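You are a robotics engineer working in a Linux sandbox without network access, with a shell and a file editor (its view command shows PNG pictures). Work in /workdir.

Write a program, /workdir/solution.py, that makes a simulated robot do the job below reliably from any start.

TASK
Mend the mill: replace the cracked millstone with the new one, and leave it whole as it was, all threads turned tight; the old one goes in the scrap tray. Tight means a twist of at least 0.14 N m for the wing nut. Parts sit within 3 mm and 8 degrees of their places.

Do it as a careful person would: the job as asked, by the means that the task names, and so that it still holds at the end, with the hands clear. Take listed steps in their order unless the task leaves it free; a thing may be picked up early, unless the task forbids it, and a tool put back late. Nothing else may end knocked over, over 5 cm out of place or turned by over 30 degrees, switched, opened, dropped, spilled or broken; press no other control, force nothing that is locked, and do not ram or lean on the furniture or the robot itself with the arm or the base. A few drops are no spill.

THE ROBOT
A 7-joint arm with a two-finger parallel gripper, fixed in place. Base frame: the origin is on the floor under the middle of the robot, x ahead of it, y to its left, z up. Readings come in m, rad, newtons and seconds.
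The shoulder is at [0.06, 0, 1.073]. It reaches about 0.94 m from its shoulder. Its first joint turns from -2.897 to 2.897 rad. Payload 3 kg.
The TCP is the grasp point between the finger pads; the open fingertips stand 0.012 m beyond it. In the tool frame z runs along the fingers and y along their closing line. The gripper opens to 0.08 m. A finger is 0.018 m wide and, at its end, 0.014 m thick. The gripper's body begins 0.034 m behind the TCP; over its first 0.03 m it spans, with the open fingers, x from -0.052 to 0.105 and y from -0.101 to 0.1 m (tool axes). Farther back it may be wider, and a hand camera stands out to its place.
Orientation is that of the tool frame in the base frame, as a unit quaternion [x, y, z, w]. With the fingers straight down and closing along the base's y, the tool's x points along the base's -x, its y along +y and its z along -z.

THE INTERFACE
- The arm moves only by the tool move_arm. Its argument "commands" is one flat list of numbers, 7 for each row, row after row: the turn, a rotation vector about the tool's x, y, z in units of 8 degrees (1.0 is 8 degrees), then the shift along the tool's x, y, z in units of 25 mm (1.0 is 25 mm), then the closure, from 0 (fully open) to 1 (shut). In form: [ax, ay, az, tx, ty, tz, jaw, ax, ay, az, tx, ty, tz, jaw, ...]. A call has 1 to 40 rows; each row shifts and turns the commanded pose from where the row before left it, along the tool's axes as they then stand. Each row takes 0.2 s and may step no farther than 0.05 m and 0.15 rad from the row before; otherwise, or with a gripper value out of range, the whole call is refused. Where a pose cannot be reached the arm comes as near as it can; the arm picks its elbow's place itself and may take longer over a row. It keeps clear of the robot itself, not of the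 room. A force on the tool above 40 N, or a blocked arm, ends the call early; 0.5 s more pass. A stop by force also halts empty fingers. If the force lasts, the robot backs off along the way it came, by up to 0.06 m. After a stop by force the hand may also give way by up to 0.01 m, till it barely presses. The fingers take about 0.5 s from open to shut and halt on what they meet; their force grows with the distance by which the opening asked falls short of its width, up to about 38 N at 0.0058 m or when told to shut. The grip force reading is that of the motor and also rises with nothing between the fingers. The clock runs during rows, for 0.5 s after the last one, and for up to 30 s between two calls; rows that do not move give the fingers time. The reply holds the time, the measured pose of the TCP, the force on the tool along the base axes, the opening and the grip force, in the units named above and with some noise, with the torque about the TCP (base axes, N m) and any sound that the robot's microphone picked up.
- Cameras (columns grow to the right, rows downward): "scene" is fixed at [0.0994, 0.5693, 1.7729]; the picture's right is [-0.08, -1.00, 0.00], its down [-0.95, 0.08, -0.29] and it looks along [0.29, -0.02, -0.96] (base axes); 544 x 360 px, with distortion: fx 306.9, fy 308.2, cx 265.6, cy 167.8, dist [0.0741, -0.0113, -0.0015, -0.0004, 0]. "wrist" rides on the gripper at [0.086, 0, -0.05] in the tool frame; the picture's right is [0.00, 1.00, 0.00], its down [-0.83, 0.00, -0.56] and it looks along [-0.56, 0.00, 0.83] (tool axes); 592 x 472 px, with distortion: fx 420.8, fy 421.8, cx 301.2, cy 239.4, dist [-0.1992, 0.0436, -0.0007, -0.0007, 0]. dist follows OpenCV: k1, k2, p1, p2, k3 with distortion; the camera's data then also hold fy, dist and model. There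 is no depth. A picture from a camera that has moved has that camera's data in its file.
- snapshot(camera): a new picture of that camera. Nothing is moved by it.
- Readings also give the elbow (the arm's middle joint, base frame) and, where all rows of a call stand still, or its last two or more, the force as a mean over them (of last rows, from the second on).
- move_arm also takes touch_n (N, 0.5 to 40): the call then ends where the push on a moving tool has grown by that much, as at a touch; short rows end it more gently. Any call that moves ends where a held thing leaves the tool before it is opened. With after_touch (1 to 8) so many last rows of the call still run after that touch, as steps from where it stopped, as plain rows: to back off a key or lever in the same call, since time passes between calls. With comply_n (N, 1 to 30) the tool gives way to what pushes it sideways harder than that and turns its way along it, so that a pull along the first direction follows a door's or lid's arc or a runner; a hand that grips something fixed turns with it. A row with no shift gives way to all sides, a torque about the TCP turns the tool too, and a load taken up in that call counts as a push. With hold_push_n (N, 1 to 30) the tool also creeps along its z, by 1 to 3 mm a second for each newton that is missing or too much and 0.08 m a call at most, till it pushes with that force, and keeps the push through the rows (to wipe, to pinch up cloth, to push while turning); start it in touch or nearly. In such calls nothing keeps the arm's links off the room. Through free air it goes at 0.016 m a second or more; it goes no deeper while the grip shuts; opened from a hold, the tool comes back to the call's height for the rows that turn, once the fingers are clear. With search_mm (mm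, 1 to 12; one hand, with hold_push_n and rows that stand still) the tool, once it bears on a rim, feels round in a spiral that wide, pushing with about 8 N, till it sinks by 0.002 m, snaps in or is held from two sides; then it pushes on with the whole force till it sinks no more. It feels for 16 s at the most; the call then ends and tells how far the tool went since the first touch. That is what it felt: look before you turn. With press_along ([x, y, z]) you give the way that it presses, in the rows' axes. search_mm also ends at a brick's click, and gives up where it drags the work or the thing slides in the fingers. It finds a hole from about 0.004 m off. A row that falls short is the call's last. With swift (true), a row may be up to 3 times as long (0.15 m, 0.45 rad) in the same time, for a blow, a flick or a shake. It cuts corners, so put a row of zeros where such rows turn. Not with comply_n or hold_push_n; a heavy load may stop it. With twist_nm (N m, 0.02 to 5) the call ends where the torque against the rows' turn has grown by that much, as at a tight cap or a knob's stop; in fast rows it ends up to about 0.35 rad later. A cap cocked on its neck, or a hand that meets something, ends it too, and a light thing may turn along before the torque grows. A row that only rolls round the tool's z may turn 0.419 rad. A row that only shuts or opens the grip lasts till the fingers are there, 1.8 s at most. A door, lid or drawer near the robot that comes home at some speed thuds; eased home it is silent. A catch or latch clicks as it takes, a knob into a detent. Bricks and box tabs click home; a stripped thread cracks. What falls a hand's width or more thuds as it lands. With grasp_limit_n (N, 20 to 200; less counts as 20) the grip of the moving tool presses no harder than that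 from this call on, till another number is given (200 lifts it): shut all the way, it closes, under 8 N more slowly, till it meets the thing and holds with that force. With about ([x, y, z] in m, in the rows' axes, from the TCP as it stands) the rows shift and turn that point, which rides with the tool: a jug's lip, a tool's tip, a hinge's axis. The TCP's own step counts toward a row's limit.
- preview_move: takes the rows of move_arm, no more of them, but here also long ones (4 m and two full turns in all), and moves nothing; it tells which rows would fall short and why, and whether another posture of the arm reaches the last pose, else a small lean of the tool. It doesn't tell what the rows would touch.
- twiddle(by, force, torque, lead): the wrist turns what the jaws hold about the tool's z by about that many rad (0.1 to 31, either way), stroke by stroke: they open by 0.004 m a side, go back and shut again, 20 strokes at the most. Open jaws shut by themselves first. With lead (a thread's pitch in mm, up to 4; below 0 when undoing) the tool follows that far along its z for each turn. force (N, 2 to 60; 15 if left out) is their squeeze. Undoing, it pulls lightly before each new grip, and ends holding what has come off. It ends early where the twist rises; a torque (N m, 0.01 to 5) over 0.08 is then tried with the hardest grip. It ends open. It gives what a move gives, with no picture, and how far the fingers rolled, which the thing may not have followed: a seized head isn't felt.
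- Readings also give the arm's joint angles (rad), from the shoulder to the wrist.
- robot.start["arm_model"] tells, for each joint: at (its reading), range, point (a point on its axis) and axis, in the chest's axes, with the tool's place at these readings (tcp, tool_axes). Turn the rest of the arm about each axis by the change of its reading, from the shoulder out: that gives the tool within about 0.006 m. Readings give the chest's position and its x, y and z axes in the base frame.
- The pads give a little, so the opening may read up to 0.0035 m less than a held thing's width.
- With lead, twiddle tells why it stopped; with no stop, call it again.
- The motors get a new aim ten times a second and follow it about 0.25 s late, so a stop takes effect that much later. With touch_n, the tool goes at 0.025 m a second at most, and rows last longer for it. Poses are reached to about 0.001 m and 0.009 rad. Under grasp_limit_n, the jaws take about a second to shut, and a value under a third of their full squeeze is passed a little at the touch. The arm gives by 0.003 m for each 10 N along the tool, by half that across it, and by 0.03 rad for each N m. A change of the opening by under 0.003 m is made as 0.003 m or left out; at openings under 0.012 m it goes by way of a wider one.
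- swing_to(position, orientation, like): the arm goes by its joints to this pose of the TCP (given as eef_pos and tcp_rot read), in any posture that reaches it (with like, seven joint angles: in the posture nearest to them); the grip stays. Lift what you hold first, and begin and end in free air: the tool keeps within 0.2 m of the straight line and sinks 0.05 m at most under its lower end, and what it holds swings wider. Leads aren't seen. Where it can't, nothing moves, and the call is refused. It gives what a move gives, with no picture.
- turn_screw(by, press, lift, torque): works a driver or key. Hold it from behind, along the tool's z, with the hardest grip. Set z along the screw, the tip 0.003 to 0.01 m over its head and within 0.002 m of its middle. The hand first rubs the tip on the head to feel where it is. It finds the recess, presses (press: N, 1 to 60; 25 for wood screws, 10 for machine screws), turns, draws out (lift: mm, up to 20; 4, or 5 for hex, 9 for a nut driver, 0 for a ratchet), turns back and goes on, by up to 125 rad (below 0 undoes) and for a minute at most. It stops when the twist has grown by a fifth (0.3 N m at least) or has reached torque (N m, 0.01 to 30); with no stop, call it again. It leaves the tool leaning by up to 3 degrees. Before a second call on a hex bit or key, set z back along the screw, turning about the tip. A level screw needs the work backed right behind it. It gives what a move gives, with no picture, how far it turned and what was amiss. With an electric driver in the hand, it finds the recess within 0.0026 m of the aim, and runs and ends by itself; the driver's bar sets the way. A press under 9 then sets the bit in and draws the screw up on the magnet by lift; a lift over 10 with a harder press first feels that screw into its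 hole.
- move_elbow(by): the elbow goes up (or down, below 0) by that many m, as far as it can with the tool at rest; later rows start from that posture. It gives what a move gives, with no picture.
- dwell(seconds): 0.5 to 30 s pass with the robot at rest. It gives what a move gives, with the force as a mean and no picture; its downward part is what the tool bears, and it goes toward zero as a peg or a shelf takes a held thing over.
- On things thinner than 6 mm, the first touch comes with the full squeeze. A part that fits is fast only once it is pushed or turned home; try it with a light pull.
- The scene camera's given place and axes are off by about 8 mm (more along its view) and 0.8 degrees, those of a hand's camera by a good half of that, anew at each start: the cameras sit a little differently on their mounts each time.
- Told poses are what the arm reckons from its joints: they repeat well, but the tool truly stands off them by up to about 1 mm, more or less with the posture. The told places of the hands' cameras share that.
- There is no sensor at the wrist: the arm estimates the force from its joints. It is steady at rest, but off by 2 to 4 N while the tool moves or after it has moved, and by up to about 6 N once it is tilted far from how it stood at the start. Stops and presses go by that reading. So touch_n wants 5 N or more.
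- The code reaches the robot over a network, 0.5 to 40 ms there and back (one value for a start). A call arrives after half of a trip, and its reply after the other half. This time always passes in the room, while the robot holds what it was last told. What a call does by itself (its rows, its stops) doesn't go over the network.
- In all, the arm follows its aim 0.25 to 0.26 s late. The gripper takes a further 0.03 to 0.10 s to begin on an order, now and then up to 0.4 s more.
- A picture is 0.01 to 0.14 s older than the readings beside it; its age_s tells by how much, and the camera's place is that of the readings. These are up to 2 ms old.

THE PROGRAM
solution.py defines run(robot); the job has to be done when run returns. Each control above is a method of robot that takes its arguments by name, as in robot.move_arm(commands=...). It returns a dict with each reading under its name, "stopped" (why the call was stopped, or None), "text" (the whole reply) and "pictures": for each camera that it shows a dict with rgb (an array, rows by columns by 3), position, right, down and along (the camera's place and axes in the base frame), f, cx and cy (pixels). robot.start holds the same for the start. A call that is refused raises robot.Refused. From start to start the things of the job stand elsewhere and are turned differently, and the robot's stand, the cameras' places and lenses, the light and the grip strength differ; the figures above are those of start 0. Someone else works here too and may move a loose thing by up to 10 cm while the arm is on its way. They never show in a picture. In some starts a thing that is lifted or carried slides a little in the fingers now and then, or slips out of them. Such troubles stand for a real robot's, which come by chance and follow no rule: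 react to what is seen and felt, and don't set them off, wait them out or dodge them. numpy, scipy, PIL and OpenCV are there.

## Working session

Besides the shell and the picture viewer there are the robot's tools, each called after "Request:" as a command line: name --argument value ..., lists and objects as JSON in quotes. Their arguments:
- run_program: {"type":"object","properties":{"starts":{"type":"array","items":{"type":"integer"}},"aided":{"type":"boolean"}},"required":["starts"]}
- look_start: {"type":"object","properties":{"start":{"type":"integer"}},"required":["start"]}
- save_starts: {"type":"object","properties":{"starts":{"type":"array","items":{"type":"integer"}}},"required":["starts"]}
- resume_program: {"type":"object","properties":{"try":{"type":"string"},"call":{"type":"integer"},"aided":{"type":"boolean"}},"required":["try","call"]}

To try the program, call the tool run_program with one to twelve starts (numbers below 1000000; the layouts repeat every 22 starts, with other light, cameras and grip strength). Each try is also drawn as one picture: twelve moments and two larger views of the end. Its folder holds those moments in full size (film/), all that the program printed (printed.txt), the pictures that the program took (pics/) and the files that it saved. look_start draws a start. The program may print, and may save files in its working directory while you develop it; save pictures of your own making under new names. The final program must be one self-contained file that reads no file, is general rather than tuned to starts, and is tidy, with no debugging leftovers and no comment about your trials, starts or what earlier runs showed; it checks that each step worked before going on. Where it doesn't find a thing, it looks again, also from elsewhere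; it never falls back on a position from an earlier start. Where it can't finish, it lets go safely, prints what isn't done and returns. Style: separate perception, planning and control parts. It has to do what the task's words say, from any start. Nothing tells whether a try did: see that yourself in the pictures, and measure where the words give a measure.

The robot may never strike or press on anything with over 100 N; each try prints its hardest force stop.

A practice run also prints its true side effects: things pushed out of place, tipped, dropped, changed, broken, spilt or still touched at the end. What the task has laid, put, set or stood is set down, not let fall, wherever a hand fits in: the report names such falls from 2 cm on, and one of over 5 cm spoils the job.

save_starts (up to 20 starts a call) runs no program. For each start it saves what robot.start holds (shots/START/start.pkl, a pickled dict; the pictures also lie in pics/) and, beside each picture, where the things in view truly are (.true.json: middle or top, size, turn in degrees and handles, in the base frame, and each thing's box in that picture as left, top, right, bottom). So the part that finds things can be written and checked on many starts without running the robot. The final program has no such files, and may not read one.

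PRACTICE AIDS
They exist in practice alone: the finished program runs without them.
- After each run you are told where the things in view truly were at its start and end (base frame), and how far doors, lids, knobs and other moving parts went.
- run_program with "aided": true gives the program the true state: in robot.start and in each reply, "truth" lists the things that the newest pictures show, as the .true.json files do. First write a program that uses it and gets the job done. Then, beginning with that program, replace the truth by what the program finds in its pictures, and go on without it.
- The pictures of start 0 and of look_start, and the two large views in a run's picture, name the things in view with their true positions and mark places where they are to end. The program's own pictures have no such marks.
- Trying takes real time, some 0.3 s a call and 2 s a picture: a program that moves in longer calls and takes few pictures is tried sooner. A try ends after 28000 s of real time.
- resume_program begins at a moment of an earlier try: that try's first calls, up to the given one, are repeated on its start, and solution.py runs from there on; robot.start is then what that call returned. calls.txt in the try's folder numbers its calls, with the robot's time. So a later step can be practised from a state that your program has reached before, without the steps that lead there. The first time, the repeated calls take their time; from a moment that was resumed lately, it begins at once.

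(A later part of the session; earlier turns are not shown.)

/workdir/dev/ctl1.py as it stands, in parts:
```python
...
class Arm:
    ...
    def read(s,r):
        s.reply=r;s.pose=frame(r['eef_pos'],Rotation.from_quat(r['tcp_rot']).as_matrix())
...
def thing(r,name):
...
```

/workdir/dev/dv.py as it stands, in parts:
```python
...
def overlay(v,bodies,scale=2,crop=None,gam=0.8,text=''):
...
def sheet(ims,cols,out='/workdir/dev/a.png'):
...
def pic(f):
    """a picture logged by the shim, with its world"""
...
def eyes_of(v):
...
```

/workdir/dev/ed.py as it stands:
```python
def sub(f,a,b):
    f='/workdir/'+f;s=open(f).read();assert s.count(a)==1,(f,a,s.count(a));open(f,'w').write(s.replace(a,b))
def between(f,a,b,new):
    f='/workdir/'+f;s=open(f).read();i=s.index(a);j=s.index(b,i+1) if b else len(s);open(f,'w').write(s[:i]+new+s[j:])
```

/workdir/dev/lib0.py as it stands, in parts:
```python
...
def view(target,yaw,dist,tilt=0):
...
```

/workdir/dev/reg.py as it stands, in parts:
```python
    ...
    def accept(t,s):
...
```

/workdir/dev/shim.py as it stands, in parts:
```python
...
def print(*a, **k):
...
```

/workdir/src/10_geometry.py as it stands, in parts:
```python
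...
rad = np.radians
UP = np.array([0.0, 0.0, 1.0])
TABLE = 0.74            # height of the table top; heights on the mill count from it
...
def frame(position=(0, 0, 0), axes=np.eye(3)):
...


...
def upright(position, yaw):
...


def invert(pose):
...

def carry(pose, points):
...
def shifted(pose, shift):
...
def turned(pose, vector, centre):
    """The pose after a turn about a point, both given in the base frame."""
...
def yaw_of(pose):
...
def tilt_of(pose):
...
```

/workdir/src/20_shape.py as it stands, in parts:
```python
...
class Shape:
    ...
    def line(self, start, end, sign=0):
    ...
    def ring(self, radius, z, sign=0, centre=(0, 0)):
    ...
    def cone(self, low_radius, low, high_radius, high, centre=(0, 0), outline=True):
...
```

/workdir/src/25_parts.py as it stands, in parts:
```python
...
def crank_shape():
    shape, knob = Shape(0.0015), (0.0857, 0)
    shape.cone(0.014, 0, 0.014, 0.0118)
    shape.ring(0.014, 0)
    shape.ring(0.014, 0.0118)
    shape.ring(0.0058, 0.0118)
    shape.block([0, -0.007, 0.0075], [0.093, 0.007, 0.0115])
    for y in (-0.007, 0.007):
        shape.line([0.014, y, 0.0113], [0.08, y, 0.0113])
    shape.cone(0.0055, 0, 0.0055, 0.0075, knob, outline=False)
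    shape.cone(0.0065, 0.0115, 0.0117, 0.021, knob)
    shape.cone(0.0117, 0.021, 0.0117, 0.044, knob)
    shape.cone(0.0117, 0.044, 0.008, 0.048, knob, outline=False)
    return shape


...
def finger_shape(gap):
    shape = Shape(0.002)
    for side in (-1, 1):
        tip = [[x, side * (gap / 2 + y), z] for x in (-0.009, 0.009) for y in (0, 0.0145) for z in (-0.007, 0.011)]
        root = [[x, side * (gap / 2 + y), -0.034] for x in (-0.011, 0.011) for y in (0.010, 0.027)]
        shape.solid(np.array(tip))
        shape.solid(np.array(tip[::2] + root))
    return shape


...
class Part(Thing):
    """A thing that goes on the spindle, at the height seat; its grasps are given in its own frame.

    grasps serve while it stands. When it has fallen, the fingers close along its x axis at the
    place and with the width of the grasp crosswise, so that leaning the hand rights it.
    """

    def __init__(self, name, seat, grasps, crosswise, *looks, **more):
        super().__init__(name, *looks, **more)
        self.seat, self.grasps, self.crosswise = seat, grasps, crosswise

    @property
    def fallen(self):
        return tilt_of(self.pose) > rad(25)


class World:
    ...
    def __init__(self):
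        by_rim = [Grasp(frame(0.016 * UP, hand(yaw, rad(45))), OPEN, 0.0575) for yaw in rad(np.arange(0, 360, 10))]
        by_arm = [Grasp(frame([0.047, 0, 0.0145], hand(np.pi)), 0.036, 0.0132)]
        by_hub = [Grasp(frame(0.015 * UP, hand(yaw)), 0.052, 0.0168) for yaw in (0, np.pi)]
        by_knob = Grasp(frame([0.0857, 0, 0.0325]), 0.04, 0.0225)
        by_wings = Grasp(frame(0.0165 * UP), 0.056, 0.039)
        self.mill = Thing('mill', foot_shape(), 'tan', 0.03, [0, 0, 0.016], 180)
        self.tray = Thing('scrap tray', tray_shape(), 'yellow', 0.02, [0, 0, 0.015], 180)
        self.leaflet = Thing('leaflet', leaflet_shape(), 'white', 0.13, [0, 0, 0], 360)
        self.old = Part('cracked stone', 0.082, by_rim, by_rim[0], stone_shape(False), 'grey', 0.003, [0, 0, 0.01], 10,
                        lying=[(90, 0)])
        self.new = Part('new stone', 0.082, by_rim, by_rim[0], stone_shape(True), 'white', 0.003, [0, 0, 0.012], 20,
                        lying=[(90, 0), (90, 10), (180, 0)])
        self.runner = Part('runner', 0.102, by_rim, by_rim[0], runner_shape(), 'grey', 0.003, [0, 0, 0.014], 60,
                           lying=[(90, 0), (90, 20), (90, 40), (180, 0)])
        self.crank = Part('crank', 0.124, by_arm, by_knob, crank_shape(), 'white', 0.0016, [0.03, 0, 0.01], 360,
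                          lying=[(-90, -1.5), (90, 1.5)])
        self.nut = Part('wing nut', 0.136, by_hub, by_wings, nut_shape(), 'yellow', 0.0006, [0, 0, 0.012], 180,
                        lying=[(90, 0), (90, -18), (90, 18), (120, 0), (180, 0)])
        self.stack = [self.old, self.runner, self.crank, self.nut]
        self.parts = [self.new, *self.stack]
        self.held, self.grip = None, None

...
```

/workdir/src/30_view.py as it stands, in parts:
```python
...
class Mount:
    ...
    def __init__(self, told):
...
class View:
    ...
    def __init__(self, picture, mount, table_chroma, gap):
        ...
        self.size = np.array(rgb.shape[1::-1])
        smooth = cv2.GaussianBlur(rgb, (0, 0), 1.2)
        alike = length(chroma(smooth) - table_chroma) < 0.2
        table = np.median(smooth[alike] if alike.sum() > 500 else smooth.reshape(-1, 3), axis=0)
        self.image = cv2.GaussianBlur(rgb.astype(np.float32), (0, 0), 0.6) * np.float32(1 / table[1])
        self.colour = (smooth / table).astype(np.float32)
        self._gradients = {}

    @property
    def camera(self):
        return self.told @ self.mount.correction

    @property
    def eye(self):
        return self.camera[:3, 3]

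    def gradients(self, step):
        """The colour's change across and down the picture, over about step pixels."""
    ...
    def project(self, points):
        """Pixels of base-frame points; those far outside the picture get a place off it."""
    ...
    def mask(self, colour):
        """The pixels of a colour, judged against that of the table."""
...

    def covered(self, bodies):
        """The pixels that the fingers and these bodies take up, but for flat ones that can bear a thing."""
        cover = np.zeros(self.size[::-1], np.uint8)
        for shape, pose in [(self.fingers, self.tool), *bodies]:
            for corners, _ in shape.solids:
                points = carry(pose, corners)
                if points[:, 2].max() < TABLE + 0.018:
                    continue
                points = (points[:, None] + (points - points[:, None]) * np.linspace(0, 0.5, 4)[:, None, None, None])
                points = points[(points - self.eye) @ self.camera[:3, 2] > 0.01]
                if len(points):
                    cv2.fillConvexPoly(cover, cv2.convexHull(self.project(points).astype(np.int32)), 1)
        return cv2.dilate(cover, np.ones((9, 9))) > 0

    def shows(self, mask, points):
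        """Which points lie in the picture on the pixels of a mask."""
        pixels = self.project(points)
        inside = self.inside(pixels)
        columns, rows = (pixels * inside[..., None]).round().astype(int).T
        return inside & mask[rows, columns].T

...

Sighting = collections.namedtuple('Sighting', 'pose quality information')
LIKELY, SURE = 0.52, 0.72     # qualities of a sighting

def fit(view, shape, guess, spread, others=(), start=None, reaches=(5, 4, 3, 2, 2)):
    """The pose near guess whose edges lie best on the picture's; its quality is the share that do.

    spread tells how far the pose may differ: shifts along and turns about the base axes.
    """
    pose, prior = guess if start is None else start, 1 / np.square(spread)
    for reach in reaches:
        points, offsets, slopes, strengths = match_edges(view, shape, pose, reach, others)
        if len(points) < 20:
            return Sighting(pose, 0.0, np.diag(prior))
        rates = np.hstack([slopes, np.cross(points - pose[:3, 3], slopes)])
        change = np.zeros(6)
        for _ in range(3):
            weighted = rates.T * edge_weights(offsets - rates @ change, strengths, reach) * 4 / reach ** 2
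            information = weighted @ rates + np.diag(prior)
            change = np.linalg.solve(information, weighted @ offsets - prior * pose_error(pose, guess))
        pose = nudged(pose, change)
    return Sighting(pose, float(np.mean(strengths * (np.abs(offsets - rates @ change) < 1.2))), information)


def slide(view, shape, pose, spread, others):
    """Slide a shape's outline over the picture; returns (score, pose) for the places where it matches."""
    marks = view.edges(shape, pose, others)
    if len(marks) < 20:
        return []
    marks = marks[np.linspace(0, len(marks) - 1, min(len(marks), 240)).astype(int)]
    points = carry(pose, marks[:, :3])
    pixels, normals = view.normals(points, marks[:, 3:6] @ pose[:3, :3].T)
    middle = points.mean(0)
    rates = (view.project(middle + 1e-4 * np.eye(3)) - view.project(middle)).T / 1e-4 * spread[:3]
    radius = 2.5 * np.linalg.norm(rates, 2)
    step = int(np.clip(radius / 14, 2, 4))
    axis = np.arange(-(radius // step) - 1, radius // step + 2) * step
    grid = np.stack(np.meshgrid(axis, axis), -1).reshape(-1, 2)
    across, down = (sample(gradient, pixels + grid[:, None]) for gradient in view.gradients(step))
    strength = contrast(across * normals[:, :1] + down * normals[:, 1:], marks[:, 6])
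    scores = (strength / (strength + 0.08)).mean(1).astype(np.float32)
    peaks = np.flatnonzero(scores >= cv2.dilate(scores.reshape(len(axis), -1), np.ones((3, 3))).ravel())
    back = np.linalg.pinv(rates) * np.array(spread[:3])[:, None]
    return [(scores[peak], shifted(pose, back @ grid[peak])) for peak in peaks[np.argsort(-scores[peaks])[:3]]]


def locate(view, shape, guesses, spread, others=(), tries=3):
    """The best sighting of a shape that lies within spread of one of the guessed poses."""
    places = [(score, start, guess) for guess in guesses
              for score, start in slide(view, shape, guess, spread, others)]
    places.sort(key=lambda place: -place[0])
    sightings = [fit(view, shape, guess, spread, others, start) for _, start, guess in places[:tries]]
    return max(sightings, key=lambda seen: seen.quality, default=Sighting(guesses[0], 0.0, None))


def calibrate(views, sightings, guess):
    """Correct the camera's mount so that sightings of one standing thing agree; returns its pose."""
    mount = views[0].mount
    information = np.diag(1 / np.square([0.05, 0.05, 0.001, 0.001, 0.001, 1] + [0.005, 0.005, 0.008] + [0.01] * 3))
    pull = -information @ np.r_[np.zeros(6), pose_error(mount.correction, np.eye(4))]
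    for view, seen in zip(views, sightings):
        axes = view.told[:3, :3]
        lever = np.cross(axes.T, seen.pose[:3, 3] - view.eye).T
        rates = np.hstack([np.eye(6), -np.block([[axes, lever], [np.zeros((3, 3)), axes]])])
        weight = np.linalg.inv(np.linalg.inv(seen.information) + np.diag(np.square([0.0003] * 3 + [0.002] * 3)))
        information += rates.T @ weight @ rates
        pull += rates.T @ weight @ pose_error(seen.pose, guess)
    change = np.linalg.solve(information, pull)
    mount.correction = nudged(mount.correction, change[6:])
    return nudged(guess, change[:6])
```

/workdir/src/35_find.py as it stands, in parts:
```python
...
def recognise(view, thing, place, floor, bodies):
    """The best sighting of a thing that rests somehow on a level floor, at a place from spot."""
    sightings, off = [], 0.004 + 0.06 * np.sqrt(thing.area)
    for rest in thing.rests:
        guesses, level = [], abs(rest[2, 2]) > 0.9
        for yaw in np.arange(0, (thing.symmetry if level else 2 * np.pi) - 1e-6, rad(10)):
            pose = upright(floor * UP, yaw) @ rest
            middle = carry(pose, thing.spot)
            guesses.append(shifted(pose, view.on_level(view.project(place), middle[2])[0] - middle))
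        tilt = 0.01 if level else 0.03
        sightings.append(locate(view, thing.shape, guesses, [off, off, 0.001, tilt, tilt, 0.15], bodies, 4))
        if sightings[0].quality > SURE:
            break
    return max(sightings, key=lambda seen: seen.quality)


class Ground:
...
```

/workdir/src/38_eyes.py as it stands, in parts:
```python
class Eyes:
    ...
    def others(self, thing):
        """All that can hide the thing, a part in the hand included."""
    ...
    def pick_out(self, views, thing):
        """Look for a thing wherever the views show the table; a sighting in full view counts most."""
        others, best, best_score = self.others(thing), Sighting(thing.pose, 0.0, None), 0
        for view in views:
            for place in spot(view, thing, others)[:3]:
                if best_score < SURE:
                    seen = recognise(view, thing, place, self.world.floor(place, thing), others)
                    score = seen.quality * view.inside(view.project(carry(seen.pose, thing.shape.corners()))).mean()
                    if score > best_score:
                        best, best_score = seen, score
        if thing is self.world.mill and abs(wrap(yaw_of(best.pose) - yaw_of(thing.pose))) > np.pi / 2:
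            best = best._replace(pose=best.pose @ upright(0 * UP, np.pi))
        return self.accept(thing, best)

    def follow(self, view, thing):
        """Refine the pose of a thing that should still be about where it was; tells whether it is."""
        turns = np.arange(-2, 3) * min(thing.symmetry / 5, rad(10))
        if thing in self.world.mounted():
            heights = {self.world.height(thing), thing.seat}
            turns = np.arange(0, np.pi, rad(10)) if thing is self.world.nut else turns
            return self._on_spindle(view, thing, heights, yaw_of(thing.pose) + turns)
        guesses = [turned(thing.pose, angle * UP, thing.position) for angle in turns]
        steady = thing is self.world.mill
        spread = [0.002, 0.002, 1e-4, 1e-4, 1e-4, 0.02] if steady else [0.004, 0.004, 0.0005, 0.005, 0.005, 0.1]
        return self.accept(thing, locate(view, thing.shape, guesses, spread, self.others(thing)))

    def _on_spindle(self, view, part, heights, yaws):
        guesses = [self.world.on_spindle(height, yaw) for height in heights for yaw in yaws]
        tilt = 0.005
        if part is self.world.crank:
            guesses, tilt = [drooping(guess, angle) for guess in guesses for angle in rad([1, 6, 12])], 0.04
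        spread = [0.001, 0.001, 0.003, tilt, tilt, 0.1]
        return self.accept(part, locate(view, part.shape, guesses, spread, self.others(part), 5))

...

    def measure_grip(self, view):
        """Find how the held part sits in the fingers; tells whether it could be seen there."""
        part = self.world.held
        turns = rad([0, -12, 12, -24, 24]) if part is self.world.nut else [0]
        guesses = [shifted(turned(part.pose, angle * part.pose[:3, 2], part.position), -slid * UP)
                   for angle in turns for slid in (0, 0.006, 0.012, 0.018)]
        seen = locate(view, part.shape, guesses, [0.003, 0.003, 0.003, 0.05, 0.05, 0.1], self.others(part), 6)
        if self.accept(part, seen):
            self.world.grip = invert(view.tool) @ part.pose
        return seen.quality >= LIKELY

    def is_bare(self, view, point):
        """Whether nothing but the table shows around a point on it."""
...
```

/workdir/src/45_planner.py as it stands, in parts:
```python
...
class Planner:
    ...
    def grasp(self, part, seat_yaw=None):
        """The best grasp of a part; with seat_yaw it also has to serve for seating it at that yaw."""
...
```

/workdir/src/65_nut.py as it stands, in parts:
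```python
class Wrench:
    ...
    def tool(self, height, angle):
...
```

```bash
cd /workdir; cat > /tmp/e.py <<'E'
exec(open('/workdir/dev/ed.py').read())
sub('src/25_parts.py',"for z in (-0.007, 0.011)]","for z in (-0.005, 0.011)]")
sub('src/25_parts.py',"for y in (0.010, 0.027)]","for y in (0.010, 0.032)]")
sub('src/25_parts.py',"shape.cone(0.0055, 0, 0.0055, 0.0075, knob, outline=False)","shape.cone(0.0055, 0, 0.0055, 0.0075, knob)")
between('src/30_view.py',"    def covered(self","    def shows(",'''    def silhouette(self, solids):
        """The pixels that convex solids take up; each is given by its corners in the base frame."""
        cover = np.zeros(self.size[::-1], np.uint8)
        for corners in solids:
            points = corners[:, None] + (corners - corners[:, None]) * np.linspace(0, 0.5, 4)[:, None, None, None]
            points = points[(points - self.eye) @ self.camera[:3, 2] > 0.01]
            if len(points):
                cv2.fillConvexPoly(cover, cv2.convexHull(self.project(points).astype(np.int32)), 1)
        return cover

    def covered(self, bodies):
        """The pixels on or near the fingers and these bodies, but for flat ones that can bear a thing."""
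        solids = [carry(pose, corners) for shape, pose in [(self.fingers, self.tool), *bodies] for corners, _ in shape.solids]
        cover = self.silhouette(corners for corners in solids if corners[:, 2].max() > TABLE + 0.018)
        return cv2.dilate(cover, np.ones((9, 9))) > 0

    def filled(self, shape, pose):
        """The share of a shape's silhouette that shows neither the table nor the fingers."""
        cover = self.silhouette(carry(pose, corners) for corners, _ in shape.solids) > 0
        return (cover & ~self.mask('table') & ~self.covered([])).sum() / max(cover.sum(), 1)

''')
sub('src/35_find.py',"""    return max(sightings, key=lambda seen: seen.quality)

""","""    return max((seen._replace(quality=seen.quality * min(1, view.filled(thing.shape, seen.pose) / 0.6))
                for seen in sightings), key=lambda seen: seen.quality)

""")
sub('src/38_eyes.py',"turns = np.arange(-2, 3) * min(thing.symmetry / 5, rad(10))","turns = np.linspace(-1, 1, 11) * min(0.45 * thing.symmetry, rad(20))")
between('src/38_eyes.py',"    def measure_grip(","    def is_bare",'''    def measure_grip(self, view, grasp):
        """Find how the held part sits in the fingers; tells whether it could be seen there."""
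        part = self.world.held
        meant = view.tool @ invert(grasp.tool)
        guesses = [part.pose]
        for spin, pitch, slid in itertools.product([-18, 0, 18] if part is self.world.nut else [0],
                                                   [-9, -4, 0, 4, 9], [0, 0.004, 0.008, 0.013, 0.018]):
            pose = turned(meant @ upright(0 * UP, rad(spin)), rad(pitch) * view.tool[:3, 1], view.tool[:3, 3])
            guesses.append(shifted(pose, -slid * UP))
        seen = locate(view, part.shape, guesses, [0.002, 0.002, 0.002, 0.04, 0.04, 0.1], self.others(part), 8)
        if self.accept(part, seen):
            self.world.grip = invert(view.tool) @ part.pose
        return seen.quality >= LIKELY

''')
sub('src/30_view.py',"others=(), tries=3)","others=(), tries=4)")
sub('src/38_eyes.py',"self.others(part), 5))","self.others(part), 8))")
sub('src/35_find.py',"bodies, 4))","bodies, 6))")
E
python /tmp/e.py; time OMP_NUM_THREADS=1 python dev/reg.py
```

```text
020_start9 032 runner grip q0.74 (was 0.67) [-0.1 -0.2 -0.6] yaw -0.6 tilt 5.3 FALSE
020_start9 036 crank search q0.83 (was 0.82) [-1.4  0.6  3.9] yaw -0.1 tilt -3.5 FALSE
022_start1 022 cracked stone grip q1.00 (was 0.89) [-1.3  2.4  1.1] yaw 4.3 tilt 7.5 FALSE
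022_start3 022 scrap tray follow q0.53 (was 0.53) [-0.6  1.1 -0.2] yaw 0.1 tilt 0.2 
026_start0 013 mill follow q0.45 (was 0.46) [-1.1  0.  -0.8] yaw -66.8 tilt 0.0 
026_start0 017 mill follow q0.43 (was 0.43) [-0.6 -0.5 -0.7] yaw -68.8 tilt 0.0 
027_start1 030 cracked stone grip q0.97 (was 0.92) [-1.  2.  1.] yaw 1.0 tilt 9.1 FALSE
027_start2 010 wing nut grip q0.51 (was 0.87) [-2.   0.7 -0.7] yaw 5.0 tilt 0.8 
027_start2 012 crank on q0.80 (was 0.75) [ 0.2  0.9 -3.7] yaw 0.4 tilt 1.1 FALSE
027_start2 018 runner grip q0.71 (was 0.68) [ 0.4  1.8 -0.2] yaw 0.6 tilt 5.8 FALSE
027_start2 024 new stone follow q0.02 (was 0.02) [-29.2 -89.9   0.5] yaw 0.2 tilt 0.3 
027_start2 035 runner grip q0.75 (was 0.68) [ 0.1  1.6 -0.4] yaw -0.2 tilt 5.1 FALSE
027_start2 047 crank search q0.66 (was 0.74) [-7.  -0.4  4.5] yaw 0.8 tilt -5.9 FALSE
027_start2 048 crank search q0.00 (was 0.00) [-465.    -2.8   -1.8] yaw 140.2 tilt 6.5 
027_start2 049 crank search q0.00 (was 0.00) [-465.    -2.8   -1.8] yaw 140.2 tilt 6.5 
027_start2 050 crank search q0.00 (was 0.79) [-465.    -2.8   -1.8] yaw 140.2 tilt 6.5 
027_start2 051 crank search q0.00 (was 0.00) [-168.9  -55.7   -3.1] yaw -40.8 tilt 7.9 
027_start2 052 crank search q0.57 (was 0.79) [-14.1  -4.3   2.5] yaw -0.3 tilt -5.0 FALSE
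027_start2 053 crank search q0.00 (was 0.00) [-474.7  -11.4   -2.5] yaw 140.6 tilt 7.5 
027_start2 054 crank search q0.00 (was 0.00) [-474.7  -11.4   -2.5] yaw 140.6 tilt 7.5 
027_start2 055 crank search q0.00 (was 0.78) [-474.7  -11.4   -2.5] yaw 140.6 tilt 7.5 
027_start2 056 crank search q0.00 (was 0.00) [-173.2  -64.1   -1.2] yaw -41.1 tilt 6.2 
027_start3 022 cracked stone grip q0.94 (was 0.89) [-0.4  1.6  1.5] yaw 1.3 tilt 9.2 FALSE
027_start3 032 runner follow q0.03 (was 0.03) [-70.1  64.5   0. ] yaw 20.7 tilt 0.0 
027_start3 037 runner grip q0.79 (was 0.75) [-1.8  1.2  1.3] yaw 0.4 tilt 8.1 FALSE
027_start4 010 wing nut grip q0.56 (was 0.82) [ 1.9 -1.7 -0.3] yaw 4.3 tilt 0.9 FALSE
027_start5 013 crank search q0.91 (was 0.91) [1.  1.2 3.5] yaw 0.3 tilt -5.6 FALSE
('cracked stone', 'follow') 9 q min 0.95 med 0.98; err med 1.1 max 2.3; t 0.1
('cracked stone', 'grip') 6 q min 0.97 med 0.99; err med 1.3 max 1.8; t 0.2
('cracked stone', 'on') 18 q min 0.83 med 0.97; err med 1.2 max 2.7; t 0.1
('crank', 'follow') 25 q min 0.70 med 0.84; err med 1.5 max 2.5; t 0.3
('crank', 'grip') 23 q min 0.82 med 0.89; err med 1.6 max 2.3; t 0.5
('crank', 'on') 27 q min 0.68 med 0.81; err med 2.1 max 2.8; t 0.7
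('crank', 'search') 2 q min 0.80 med 0.85; err med 2.0 max 2.8; t 1.1
('mill', 'follow') 28 q min 0.64 med 0.86; err med 1.2 max 3.5; t 0.1
('new stone', 'follow') 14 q min 0.97 med 0.99; err med 1.0 max 2.5; t 0.3
('new stone', 'grip') 22 q min 0.98 med 1.00; err med 1.2 max 3.0; t 0.5
('new stone', 'on') 6 q min 0.98 med 0.99; err med 1.7 max 3.0; t 0.3
('new stone', 'search') 3 q min 0.98 med 0.99; err med 1.4 max 1.5; t 0.2
('runner', 'follow') 21 q min 0.65 med 0.92; err med 1.0 max 2.2; t 0.3
('runner', 'grip') 29 q min 0.68 med 0.74; err med 1.4 max 2.5; t 0.4
('runner', 'on') 26 q min 0.66 med 0.83; err med 1.0 max 3.0; t 0.2
('runner', 'search') 1 q min 1.00 med 1.00; err med 1.6 max 1.6; t 0.3
('scrap tray', 'follow') 7 q min 0.53 med 0.84; err med 1.3 max 3.0; t 0.2
('wing nut', 'follow') 25 q min 0.71 med 0.84; err med 0.9 max 2.7; t 0.3
('wing nut', 'grip') 32 q min 0.77 med 0.87; err med 1.0 max 3.5; t 0.8
('wing nut', 'on') 57 q min 0.75 med 0.88; err med 1.2 max 3.3; t 0.5
('wing nut', 'search') 11 q min 0.69 med 0.90; err med 1.4 max 3.4; t 1.7
real	1m38.679s
user	3m11.114s
sys	0m4.317s
```

```bash
cd /workdir; cat > dev/v5.py <<'E'
exec(open('/workdir/dev/dv.py').read())
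ims=[]
for n in (47,52):
    v=pic('/workdir/runs/027_start2/%03d.pkl'%n);w=v.world;e=eyes_of(v);th=w.crank
    t=[x for x in v.d['truth'] if x['name']=='mill crank'][0];print(t)
    for rest in th.rests[1:]:
        g=upright(TABLE*UP,rad(t['yaw']))@rest;g=shifted(g,(np.array(t['centre'])-carry(g,[.0415,0,.024]))*[1,1,0])
        s=fit(v,th.shape,g,[.004,.004,.001,.03,.03,.1],e.others(th));print(g[:3,3],s.quality,s.pose[:3,3],np.degrees([yaw_of(s.pose),tilt_of(s.pose)]))
        ims.append(overlay(v,[(th.shape,g)],crop=450));ims.append(overlay(v,[(th.shape,s.pose)],crop=450))
sheet(ims,4)
E
OMP_NUM_THREADS=1 python dev/v5.py
```

```text
{'name': 'mill crank', 'centre': [0.806, 0.252, 0.753], 'size': [0.111, 0.029, 0.048], 'yaw': -150.0, 'tilt': 91, 'foot_top_z': [0.737, 0.77]}
[0.8299 0.2935 0.754 ] 0.7112911508439039 [0.8286 0.2931 0.7544] [-149.1011   89.888 ]
[0.8539 0.252  0.754 ] 0.2797037674424248 [0.8524 0.2533 0.754 ] [-148.9019   89.7794]
{'name': 'mill crank', 'centre': [0.806, 0.252, 0.753], 'size': [0.111, 0.029, 0.048], 'yaw': -150.0, 'tilt': 91, 'foot_top_z': [0.737, 0.77]}
[0.8299 0.2935 0.754 ] 0.70385127813846 [0.8278 0.2923 0.7542] [-148.6936   89.8328]
[0.8539 0.252  0.754 ] 0.23283518389980554 [0.8527 0.2523 0.754 ] [-148.6956   89.8124]
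```

View /workdir/dev/a.png

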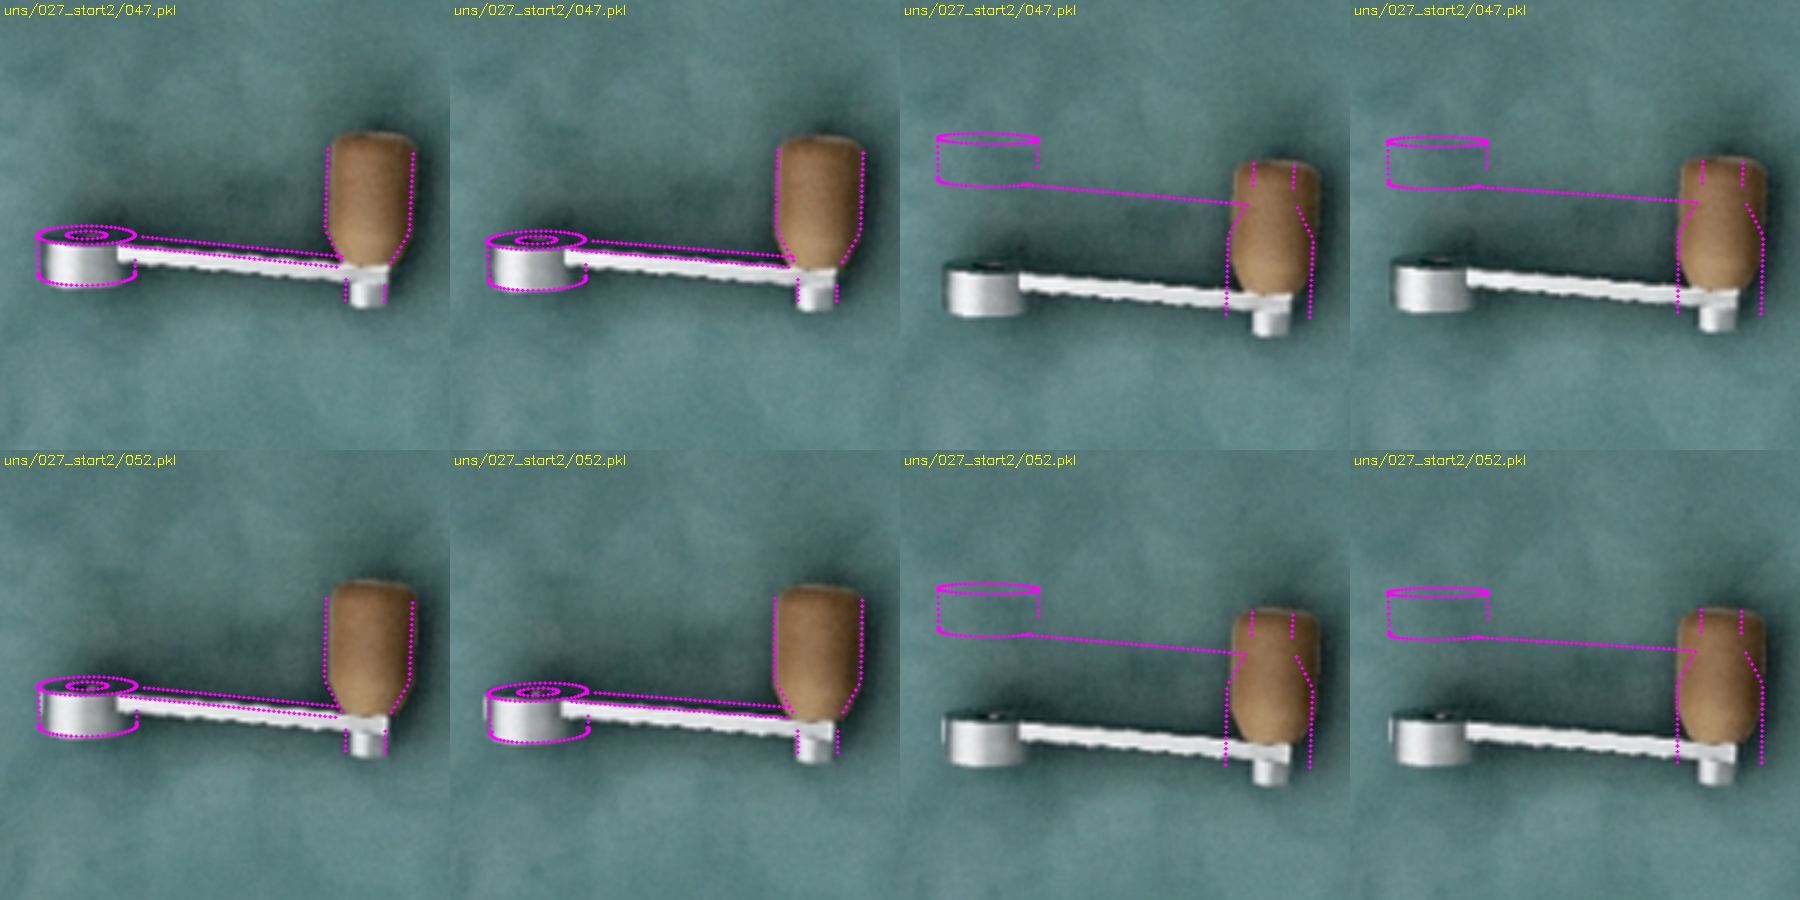

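```bash
cd /workdir; cat > /tmp/e.py <<'E'
exec(open('/workdir/dev/ed.py').read())
sub('src/25_parts.py',"""    for y in (-0.007, 0.007):
        shape.line([0.014, y, 0.0113], [0.08, y, 0.0113])
""","""    for y, z in itertools.product((-0.007, 0.007), (0.0077, 0.0113)):
        shape.line([0.014, y, z], [0.08, y, z])
    shape.ring(0.0055, 0, centre=knob)
""")
between('src/30_view.py',"def locate(","def calibrate(",'''def locate(view, shape, guesses, spread, others=(), tries=4):
    """The best sighting of a shape that lies within spread of one of the guessed poses."""
    best, starts = Sighting(guesses[0], 0.0, None), zip(guesses, guesses)
    for _ in range(2):
        places = [(score, place, guess) for start, guess in starts
                  for score, place in slide(view, shape, start, spread, others)]
        starts = []
        for _, place, guess in sorted(places, key=lambda entry: -entry[0])[:tries]:
            seen = fit(view, shape, guess, spread, others, place)
            if seen.quality > best.quality:
                best, starts = seen, [(seen.pose, guess)]
    return best


''')
between('src/38_eyes.py',"        meant = view.tool","        seen = locate(view, part.shape, guesses, [0.002",'''        meant = view.tool @ invert(grasp.tool)
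        guesses = [part.pose] + [shifted(turned(meant, meant[:3, :3] @ play, view.tool[:3, 3]), -slid * UP)
                                 for play in part.play for slid in (0, 0.004, 0.008, 0.013, 0.018)]
''')
between('src/25_parts.py',"    def __init__(self, name, seat","    @property\n    def fallen",'''    def __init__(self, name, seat, grasps, crosswise, *looks, play=np.zeros((1, 3)), **more):
        super().__init__(name, *looks, **more)
        self.seat, self.grasps, self.crosswise, self.play = seat, grasps, crosswise, rad(play)

''')
sub('src/25_parts.py',"so that leaning the hand rights it.\n","so that leaning the hand rights it.\n    play lists turns (vectors, in degrees) that it may take between the shut fingers.\n")
sub('src/25_parts.py',"lying=[(-90, -1.5), (90, 1.5)])","lying=[(-90, -1.5), (90, 1.5)], play=np.outer([-9, -4, 0, 4, 9], [0, 1, 0]))")
sub('src/25_parts.py',"(120, 0), (180, 0)])","(120, 0), (180, 0)], play=np.outer(range(-24, 25, 8), UP))")
E
python /tmp/e.py; time OMP_NUM_THREADS=1 python dev/reg.py | grep -v "q0.0"
```

```text
020_start9 012 crank on q0.74 (was 0.68) [ 0.1  0.1 -3.9] yaw 0.5 tilt 1.3 FALSE
020_start9 036 crank search q0.83 (was 0.82) [-1.6  0.3  3.4] yaw -0.4 tilt -2.6 FALSE
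022_start3 022 scrap tray follow q0.53 (was 0.53) [-0.6  1.1 -0.2] yaw 0.1 tilt 0.2 
026_start0 013 mill follow q0.45 (was 0.46) [-1.1  0.  -0.8] yaw -66.8 tilt 0.0 
026_start0 017 mill follow q0.43 (was 0.43) [-0.6 -0.5 -0.7] yaw -68.8 tilt 0.0 
027_start1 019 crank search q0.77 (was 0.80) [-2.5  3.   1.9] yaw 1.0 tilt -4.6 FALSE
027_start1 046 crank grip q0.79 (was 0.82) [ -2.1   2.2 -15.9] yaw -0.1 tilt 0.1 FALSE
027_start2 052 crank search q0.87 (was 0.79) [-2.5 -0.2  1. ] yaw 2.2 tilt 6.7 FALSE
027_start5 013 crank search q0.94 (was 0.91) [1.1 1.2 4.4] yaw 0.2 tilt -6.3 FALSE
('cracked stone', 'follow') 9 q min 0.95 med 0.98; err med 1.1 max 2.3; t 0.2
('cracked stone', 'grip') 9 q min 0.88 med 0.97; err med 1.2 max 3.3; t 0.2
('cracked stone', 'on') 18 q min 0.83 med 0.97; err med 1.2 max 2.7; t 0.2
('crank', 'follow') 25 q min 0.68 med 0.85; err med 1.4 max 2.6; t 0.5
('crank', 'grip') 22 q min 0.77 med 0.87; err med 1.6 max 2.3; t 0.7
('crank', 'on') 27 q min 0.73 med 0.80; err med 1.9 max 3.2; t 1.1
('crank', 'search') 2 q min 0.81 med 0.87; err med 2.2 max 3.1; t 1.5
('mill', 'follow') 28 q min 0.64 med 0.86; err med 1.2 max 3.5; t 0.2
('new stone', 'follow') 14 q min 0.97 med 0.99; err med 1.0 max 2.5; t 0.5
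('new stone', 'grip') 22 q min 0.96 med 0.99; err med 1.3 max 2.9; t 0.4
('new stone', 'on') 6 q min 0.98 med 0.99; err med 1.7 max 3.0; t 0.4
('new stone', 'search') 3 q min 0.98 med 0.99; err med 1.4 max 1.5; t 0.4
('runner', 'follow') 21 q min 0.65 med 0.92; err med 1.0 max 2.2; t 0.4
('runner', 'grip') 33 q min 0.62 med 0.72; err med 1.2 max 2.5; t 0.3
('runner', 'on') 26 q min 0.66 med 0.83; err med 1.0 max 3.0; t 0.3
('runner', 'search') 1 q min 1.00 med 1.00; err med 1.6 max 1.6; t 0.4
('scrap tray', 'follow') 7 q min 0.53 med 0.84; err med 1.3 max 3.0; t 0.2
('wing nut', 'follow') 25 q min 0.71 med 0.85; err med 0.9 max 2.7; t 0.4
('wing nut', 'grip') 34 q min 0.78 med 0.87; err med 1.1 max 3.5; t 0.6
('wing nut', 'on') 57 q min 0.75 med 0.89; err med 1.2 max 3.3; t 0.6
('wing nut', 'search') 11 q min 0.69 med 0.90; err med 2.0 max 3.4; t 2.2
real	2m5.000s
user	3m51.053s
sys	0m5.236s
```

```bash
cd /workdir; grep -A1 -B12 "pic 046" runs/027_start1/log.txt | cut -c1-170; cat > dev/v6.py <<'E'
exec(open('/workdir/dev/dv.py').read())
ims=[]
v=pic('/workdir/runs/027_start1/046.pkl');w=v.world;e=eyes_of(v);th=w.crank;th.pose=v.tool@w.grip;g=th.pose
s=fit(v,th.shape,g,[.002]*3+[.04,.04,.1],e.others(th));print(s.quality,s.pose[:3,3],np.degrees([yaw_of(s.pose),tilt_of(s.pose)]))
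ims.append(overlay(v,[(th.shape,s.pose)],scale=1.2))
e.measure_grip(v,th.grasps[0]);ims.append(overlay(v,[(th.shape,th.pose)],scale=1.2))
sheet(ims,2)
E
OMP_NUM_THREADS=1 python dev/v6.py
```

```text
      SEE crank q0.79 [288.0 612.5 739.8] yaw[-12.3] tilt[0.4] ERR [-1.4 0.5 -0.4] yaw [-0.3] truetilt 0  
c349 t524.0 move_1{'touch_n': 10} p[333.4 602.5 753.6] g36.3 F[0, 2, 1] Mz0.05 q3 0.01 q7 1.34  
c350 t525.1 move_1 p[333.4 602.5 753.6] g13.0 F[0, 2, 1] Mz0.06 q3 0.01 q7 1.34  
c351 t528.0 move_11 p[332.8 601.9 989.0] g13.0 F[-1, 1, -1] Mz0.00 q3 0.01 q7 1.35  
c352 t530.2 swing p[600.4 507.0 990.4] g13.0 F[-1, 0, -1] Mz0.01 [1.01, 0.72, -0.37, 1.26, 0.26, 1.2, 1.84]  
c353 t532.1 move_3 p[603.6 504.6 929.4] g13.0 F[-2, 1, -1] Mz0.12 q3 -0.35 q7 1.82  
c354 pic 045
      SEE crank q0.89 [586.7 548.1 915.3] yaw[-69.0] tilt[0.6] ERR [-1.2 1.5 -0.7] yaw [0.0] truetilt 1 slip [-0.4 -0.2 -0.3] [0.5 -0.1 -0.0] 
      SEE mill q0.96 [586.0 548.8 740.4] yaw[-69.6] tilt[0.0] ERR [-2.0 1.8 0.4] yaw [0.4] truetilt 0  
c355 t534.0 move_5{'touch_n': 10} p[602.5 505.2 910.2] g13.0 F[-1, 1, 0] Mz0.15 q3 -0.34 q7 1.82  
c356 t534.7 move_1{'touch_n': 10} p[601.0 505.3 908.9] g13.0 F[-2, 2, 0] Mz-0.02 q3 -0.34 q7 1.82  
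c357 t536.9 move_8{'touch_n': 10} p[602.8 504.7 877.9] g13.0 F[-1, 2, -2] Mz0.06 q3 -0.33 q7 1.81  
c358 pic 046
      SEE crank q0.82 [585.8 548.5 865.4] yaw[-69.0] tilt[2.1] ERR [-1.1 1.0 -0.1] yaw [0.0] truetilt 2 slip [-0.1 -0.5 -1.7] [0.5 1.8 -0.2] 
0.8328972685910357 [0.5858 0.5485 0.8654] [-68.8472   2.0516]
```

View /workdir/dev/a.png

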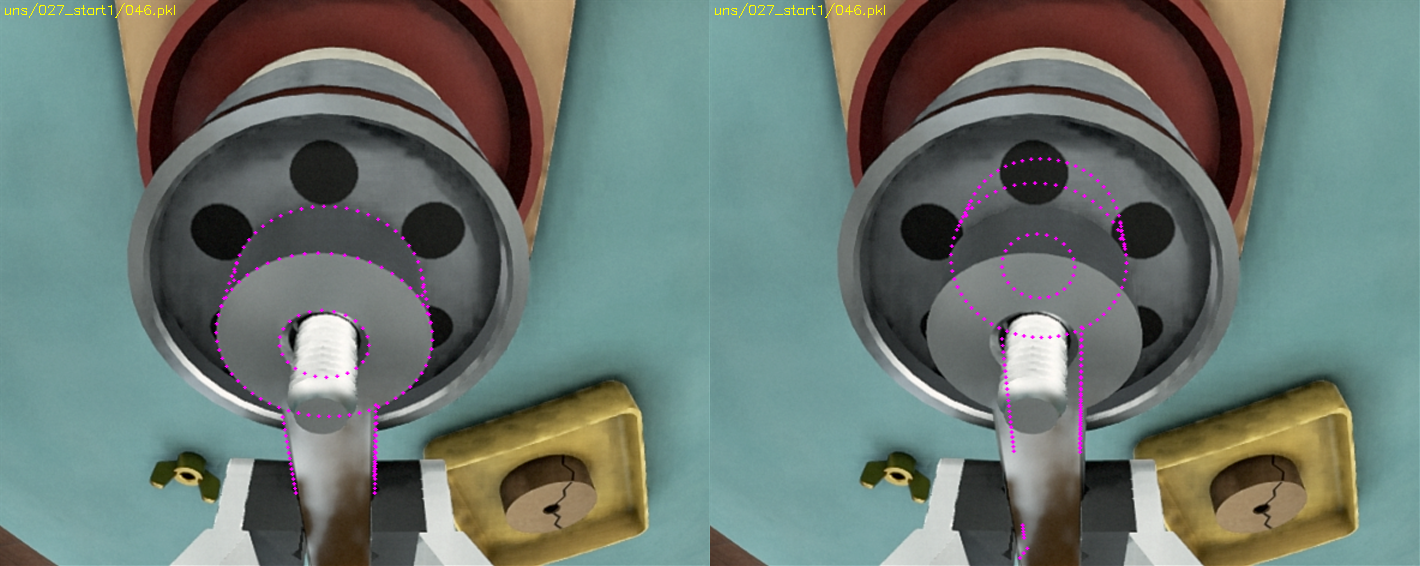

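```bash
cd /workdir; cat > /tmp/e.py <<'E'
exec(open('/workdir/dev/ed.py').read())
sub('src/30_view.py',"""Sighting = collections.namedtuple('Sighting', 'pose quality information')
""","""Sighting = collections.namedtuple('Sighting', 'pose quality evidence information', defaults=(0.0, -np.inf, None))
""")
sub('src/30_view.py',"return Sighting(pose, 0.0, np.diag(prior))","return Sighting(pose)")
sub('src/30_view.py',"""    return Sighting(pose, float(np.mean(strengths * (np.abs(offsets - rates @ change) < 1.2))), information)
""","""    quality = float(np.mean(strengths * (np.abs(offsets - rates @ change) < 1.2)))
    return Sighting(pose, quality, (quality - 0.35) * np.sqrt(len(points)), information)
""")
sub('src/30_view.py',"""its quality is the share that do.

""","""its quality is the share that do.

    Its evidence also grows with their number, so that a pose gains nothing by hiding them.
""")
sub('src/30_view.py',"""    marks = marks[np.linspace(0, len(marks) - 1, min(len(marks), 240)).astype(int)]
""","""    weight = np.sqrt(len(marks))
    marks = marks[np.linspace(0, len(marks) - 1, min(len(marks), 240)).astype(int)]
""")
sub('src/30_view.py',"scores = (strength / (strength + 0.08)).mean(1).astype(np.float32)","scores = (weight * (strength / (strength + 0.08) - 0.2).mean(1)).astype(np.float32)")
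sub('src/30_view.py',"Sighting(guesses[0], 0.0, None), zip","Sighting(guesses[0]), zip")
sub('src/30_view.py',"if seen.quality > best.quality:","if seen.evidence > best.evidence:")
sub('src/38_eyes.py',"Sighting(thing.pose, 0.0, None)","Sighting(thing.pose)")
E
python /tmp/e.py; time OMP_NUM_THREADS=1 python dev/reg.py | grep -v "q0.0"; cat dev/u4.py
```

```text
020_start9 012 crank on q0.74 (was 0.68) [ 0.1  0.1 -3.9] yaw 0.5 tilt 1.3 FALSE
020_start9 036 crank search q0.83 (was 0.82) [-1.6  0.3  3.4] yaw -0.4 tilt -2.6 FALSE
022_start3 022 scrap tray follow q0.53 (was 0.53) [-0.6  1.1 -0.2] yaw 0.1 tilt 0.2 
026_start0 013 mill follow q0.45 (was 0.46) [-1.1  0.  -0.8] yaw -66.8 tilt 0.0 
026_start0 017 mill follow q0.43 (was 0.43) [-0.6 -0.5 -0.7] yaw -68.8 tilt 0.0 
027_start1 019 crank search q0.77 (was 0.80) [-2.5  3.   1.9] yaw 1.0 tilt -4.6 FALSE
027_start2 052 crank search q0.87 (was 0.79) [-2.5 -0.2  1. ] yaw 2.2 tilt 6.7 FALSE
027_start5 013 crank search q0.94 (was 0.91) [1.1 1.2 4.4] yaw 0.2 tilt -6.3 FALSE
('cracked stone', 'follow') 9 q min 0.95 med 0.99; err med 1.1 max 2.3; t 0.2
('cracked stone', 'grip') 9 q min 0.88 med 0.97; err med 1.2 max 3.3; t 0.2
('cracked stone', 'on') 18 q min 0.83 med 0.97; err med 1.2 max 2.7; t 0.2
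('crank', 'follow') 25 q min 0.68 med 0.85; err med 1.4 max 2.6; t 0.5
('crank', 'grip') 23 q min 0.81 med 0.87; err med 1.6 max 2.3; t 0.7
('crank', 'on') 27 q min 0.73 med 0.80; err med 1.9 max 3.2; t 1.1
('crank', 'search') 2 q min 0.81 med 0.87; err med 2.2 max 3.1; t 1.5
('mill', 'follow') 28 q min 0.64 med 0.86; err med 1.2 max 3.5; t 0.2
('new stone', 'follow') 14 q min 0.97 med 0.99; err med 1.0 max 2.5; t 0.5
('new stone', 'grip') 22 q min 0.96 med 0.99; err med 1.3 max 2.9; t 0.4
('new stone', 'on') 6 q min 0.98 med 0.99; err med 1.7 max 3.0; t 0.4
('new stone', 'search') 3 q min 0.98 med 0.99; err med 1.4 max 1.5; t 0.4
('runner', 'follow') 21 q min 0.65 med 0.92; err med 1.0 max 2.2; t 0.4
('runner', 'grip') 33 q min 0.62 med 0.72; err med 1.2 max 2.5; t 0.3
('runner', 'on') 26 q min 0.66 med 0.83; err med 1.0 max 3.0; t 0.3
('runner', 'search') 1 q min 1.00 med 1.00; err med 1.6 max 1.6; t 0.4
('scrap tray', 'follow') 7 q min 0.53 med 0.84; err med 1.3 max 3.0; t 0.2
('wing nut', 'follow') 25 q min 0.71 med 0.85; err med 0.9 max 2.7; t 0.4
('wing nut', 'grip') 34 q min 0.78 med 0.87; err med 1.1 max 3.5; t 0.6
('wing nut', 'on') 57 q min 0.75 med 0.89; err med 1.2 max 3.3; t 0.6
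('wing nut', 'search') 11 q min 0.69 med 0.89; err med 2.2 max 3.4; t 2.3
exec(open('/workdir/dev/dv.py').read())
r=sys.argv[1];s=int(r.split('start')[1])
vs=[pic(f'/workdir/runs/{r}/{i:03d}.pkl') for i in range(8)];m=vs[0].mount
for v in vs:v.mount=m
w=vs[0].world;e=eyes_of(vs[0]);whole=w.whole_mill();print(e.pick_out(vs[:3],whole),whole.position,tr(s,'seed mill foot')['centre'])
ims=[]
for size in (0.006,0.003,0.001):
    S=[locate(v,whole.shape,[whole.pose],[size]*3+[3*size]*3) for v in vs[3:]]
    print(size,[round(x.quality,2) for x in S]);print(np.array([pose_error(x.pose,whole.pose) for x in S])*1e3)
    if size==0.006:ims=[overlay(v,[(whole.shape,x.pose)],crop=470) for v,x in zip(vs[3:],S)]
    whole.pose=calibrate(vs[3:],S,whole.pose);print(whole.position,pose_error(m.correction,np.eye(4)))
sheet(ims,3)
real	2m6.198s
user	3m57.253s
sys	0m5.868s
```

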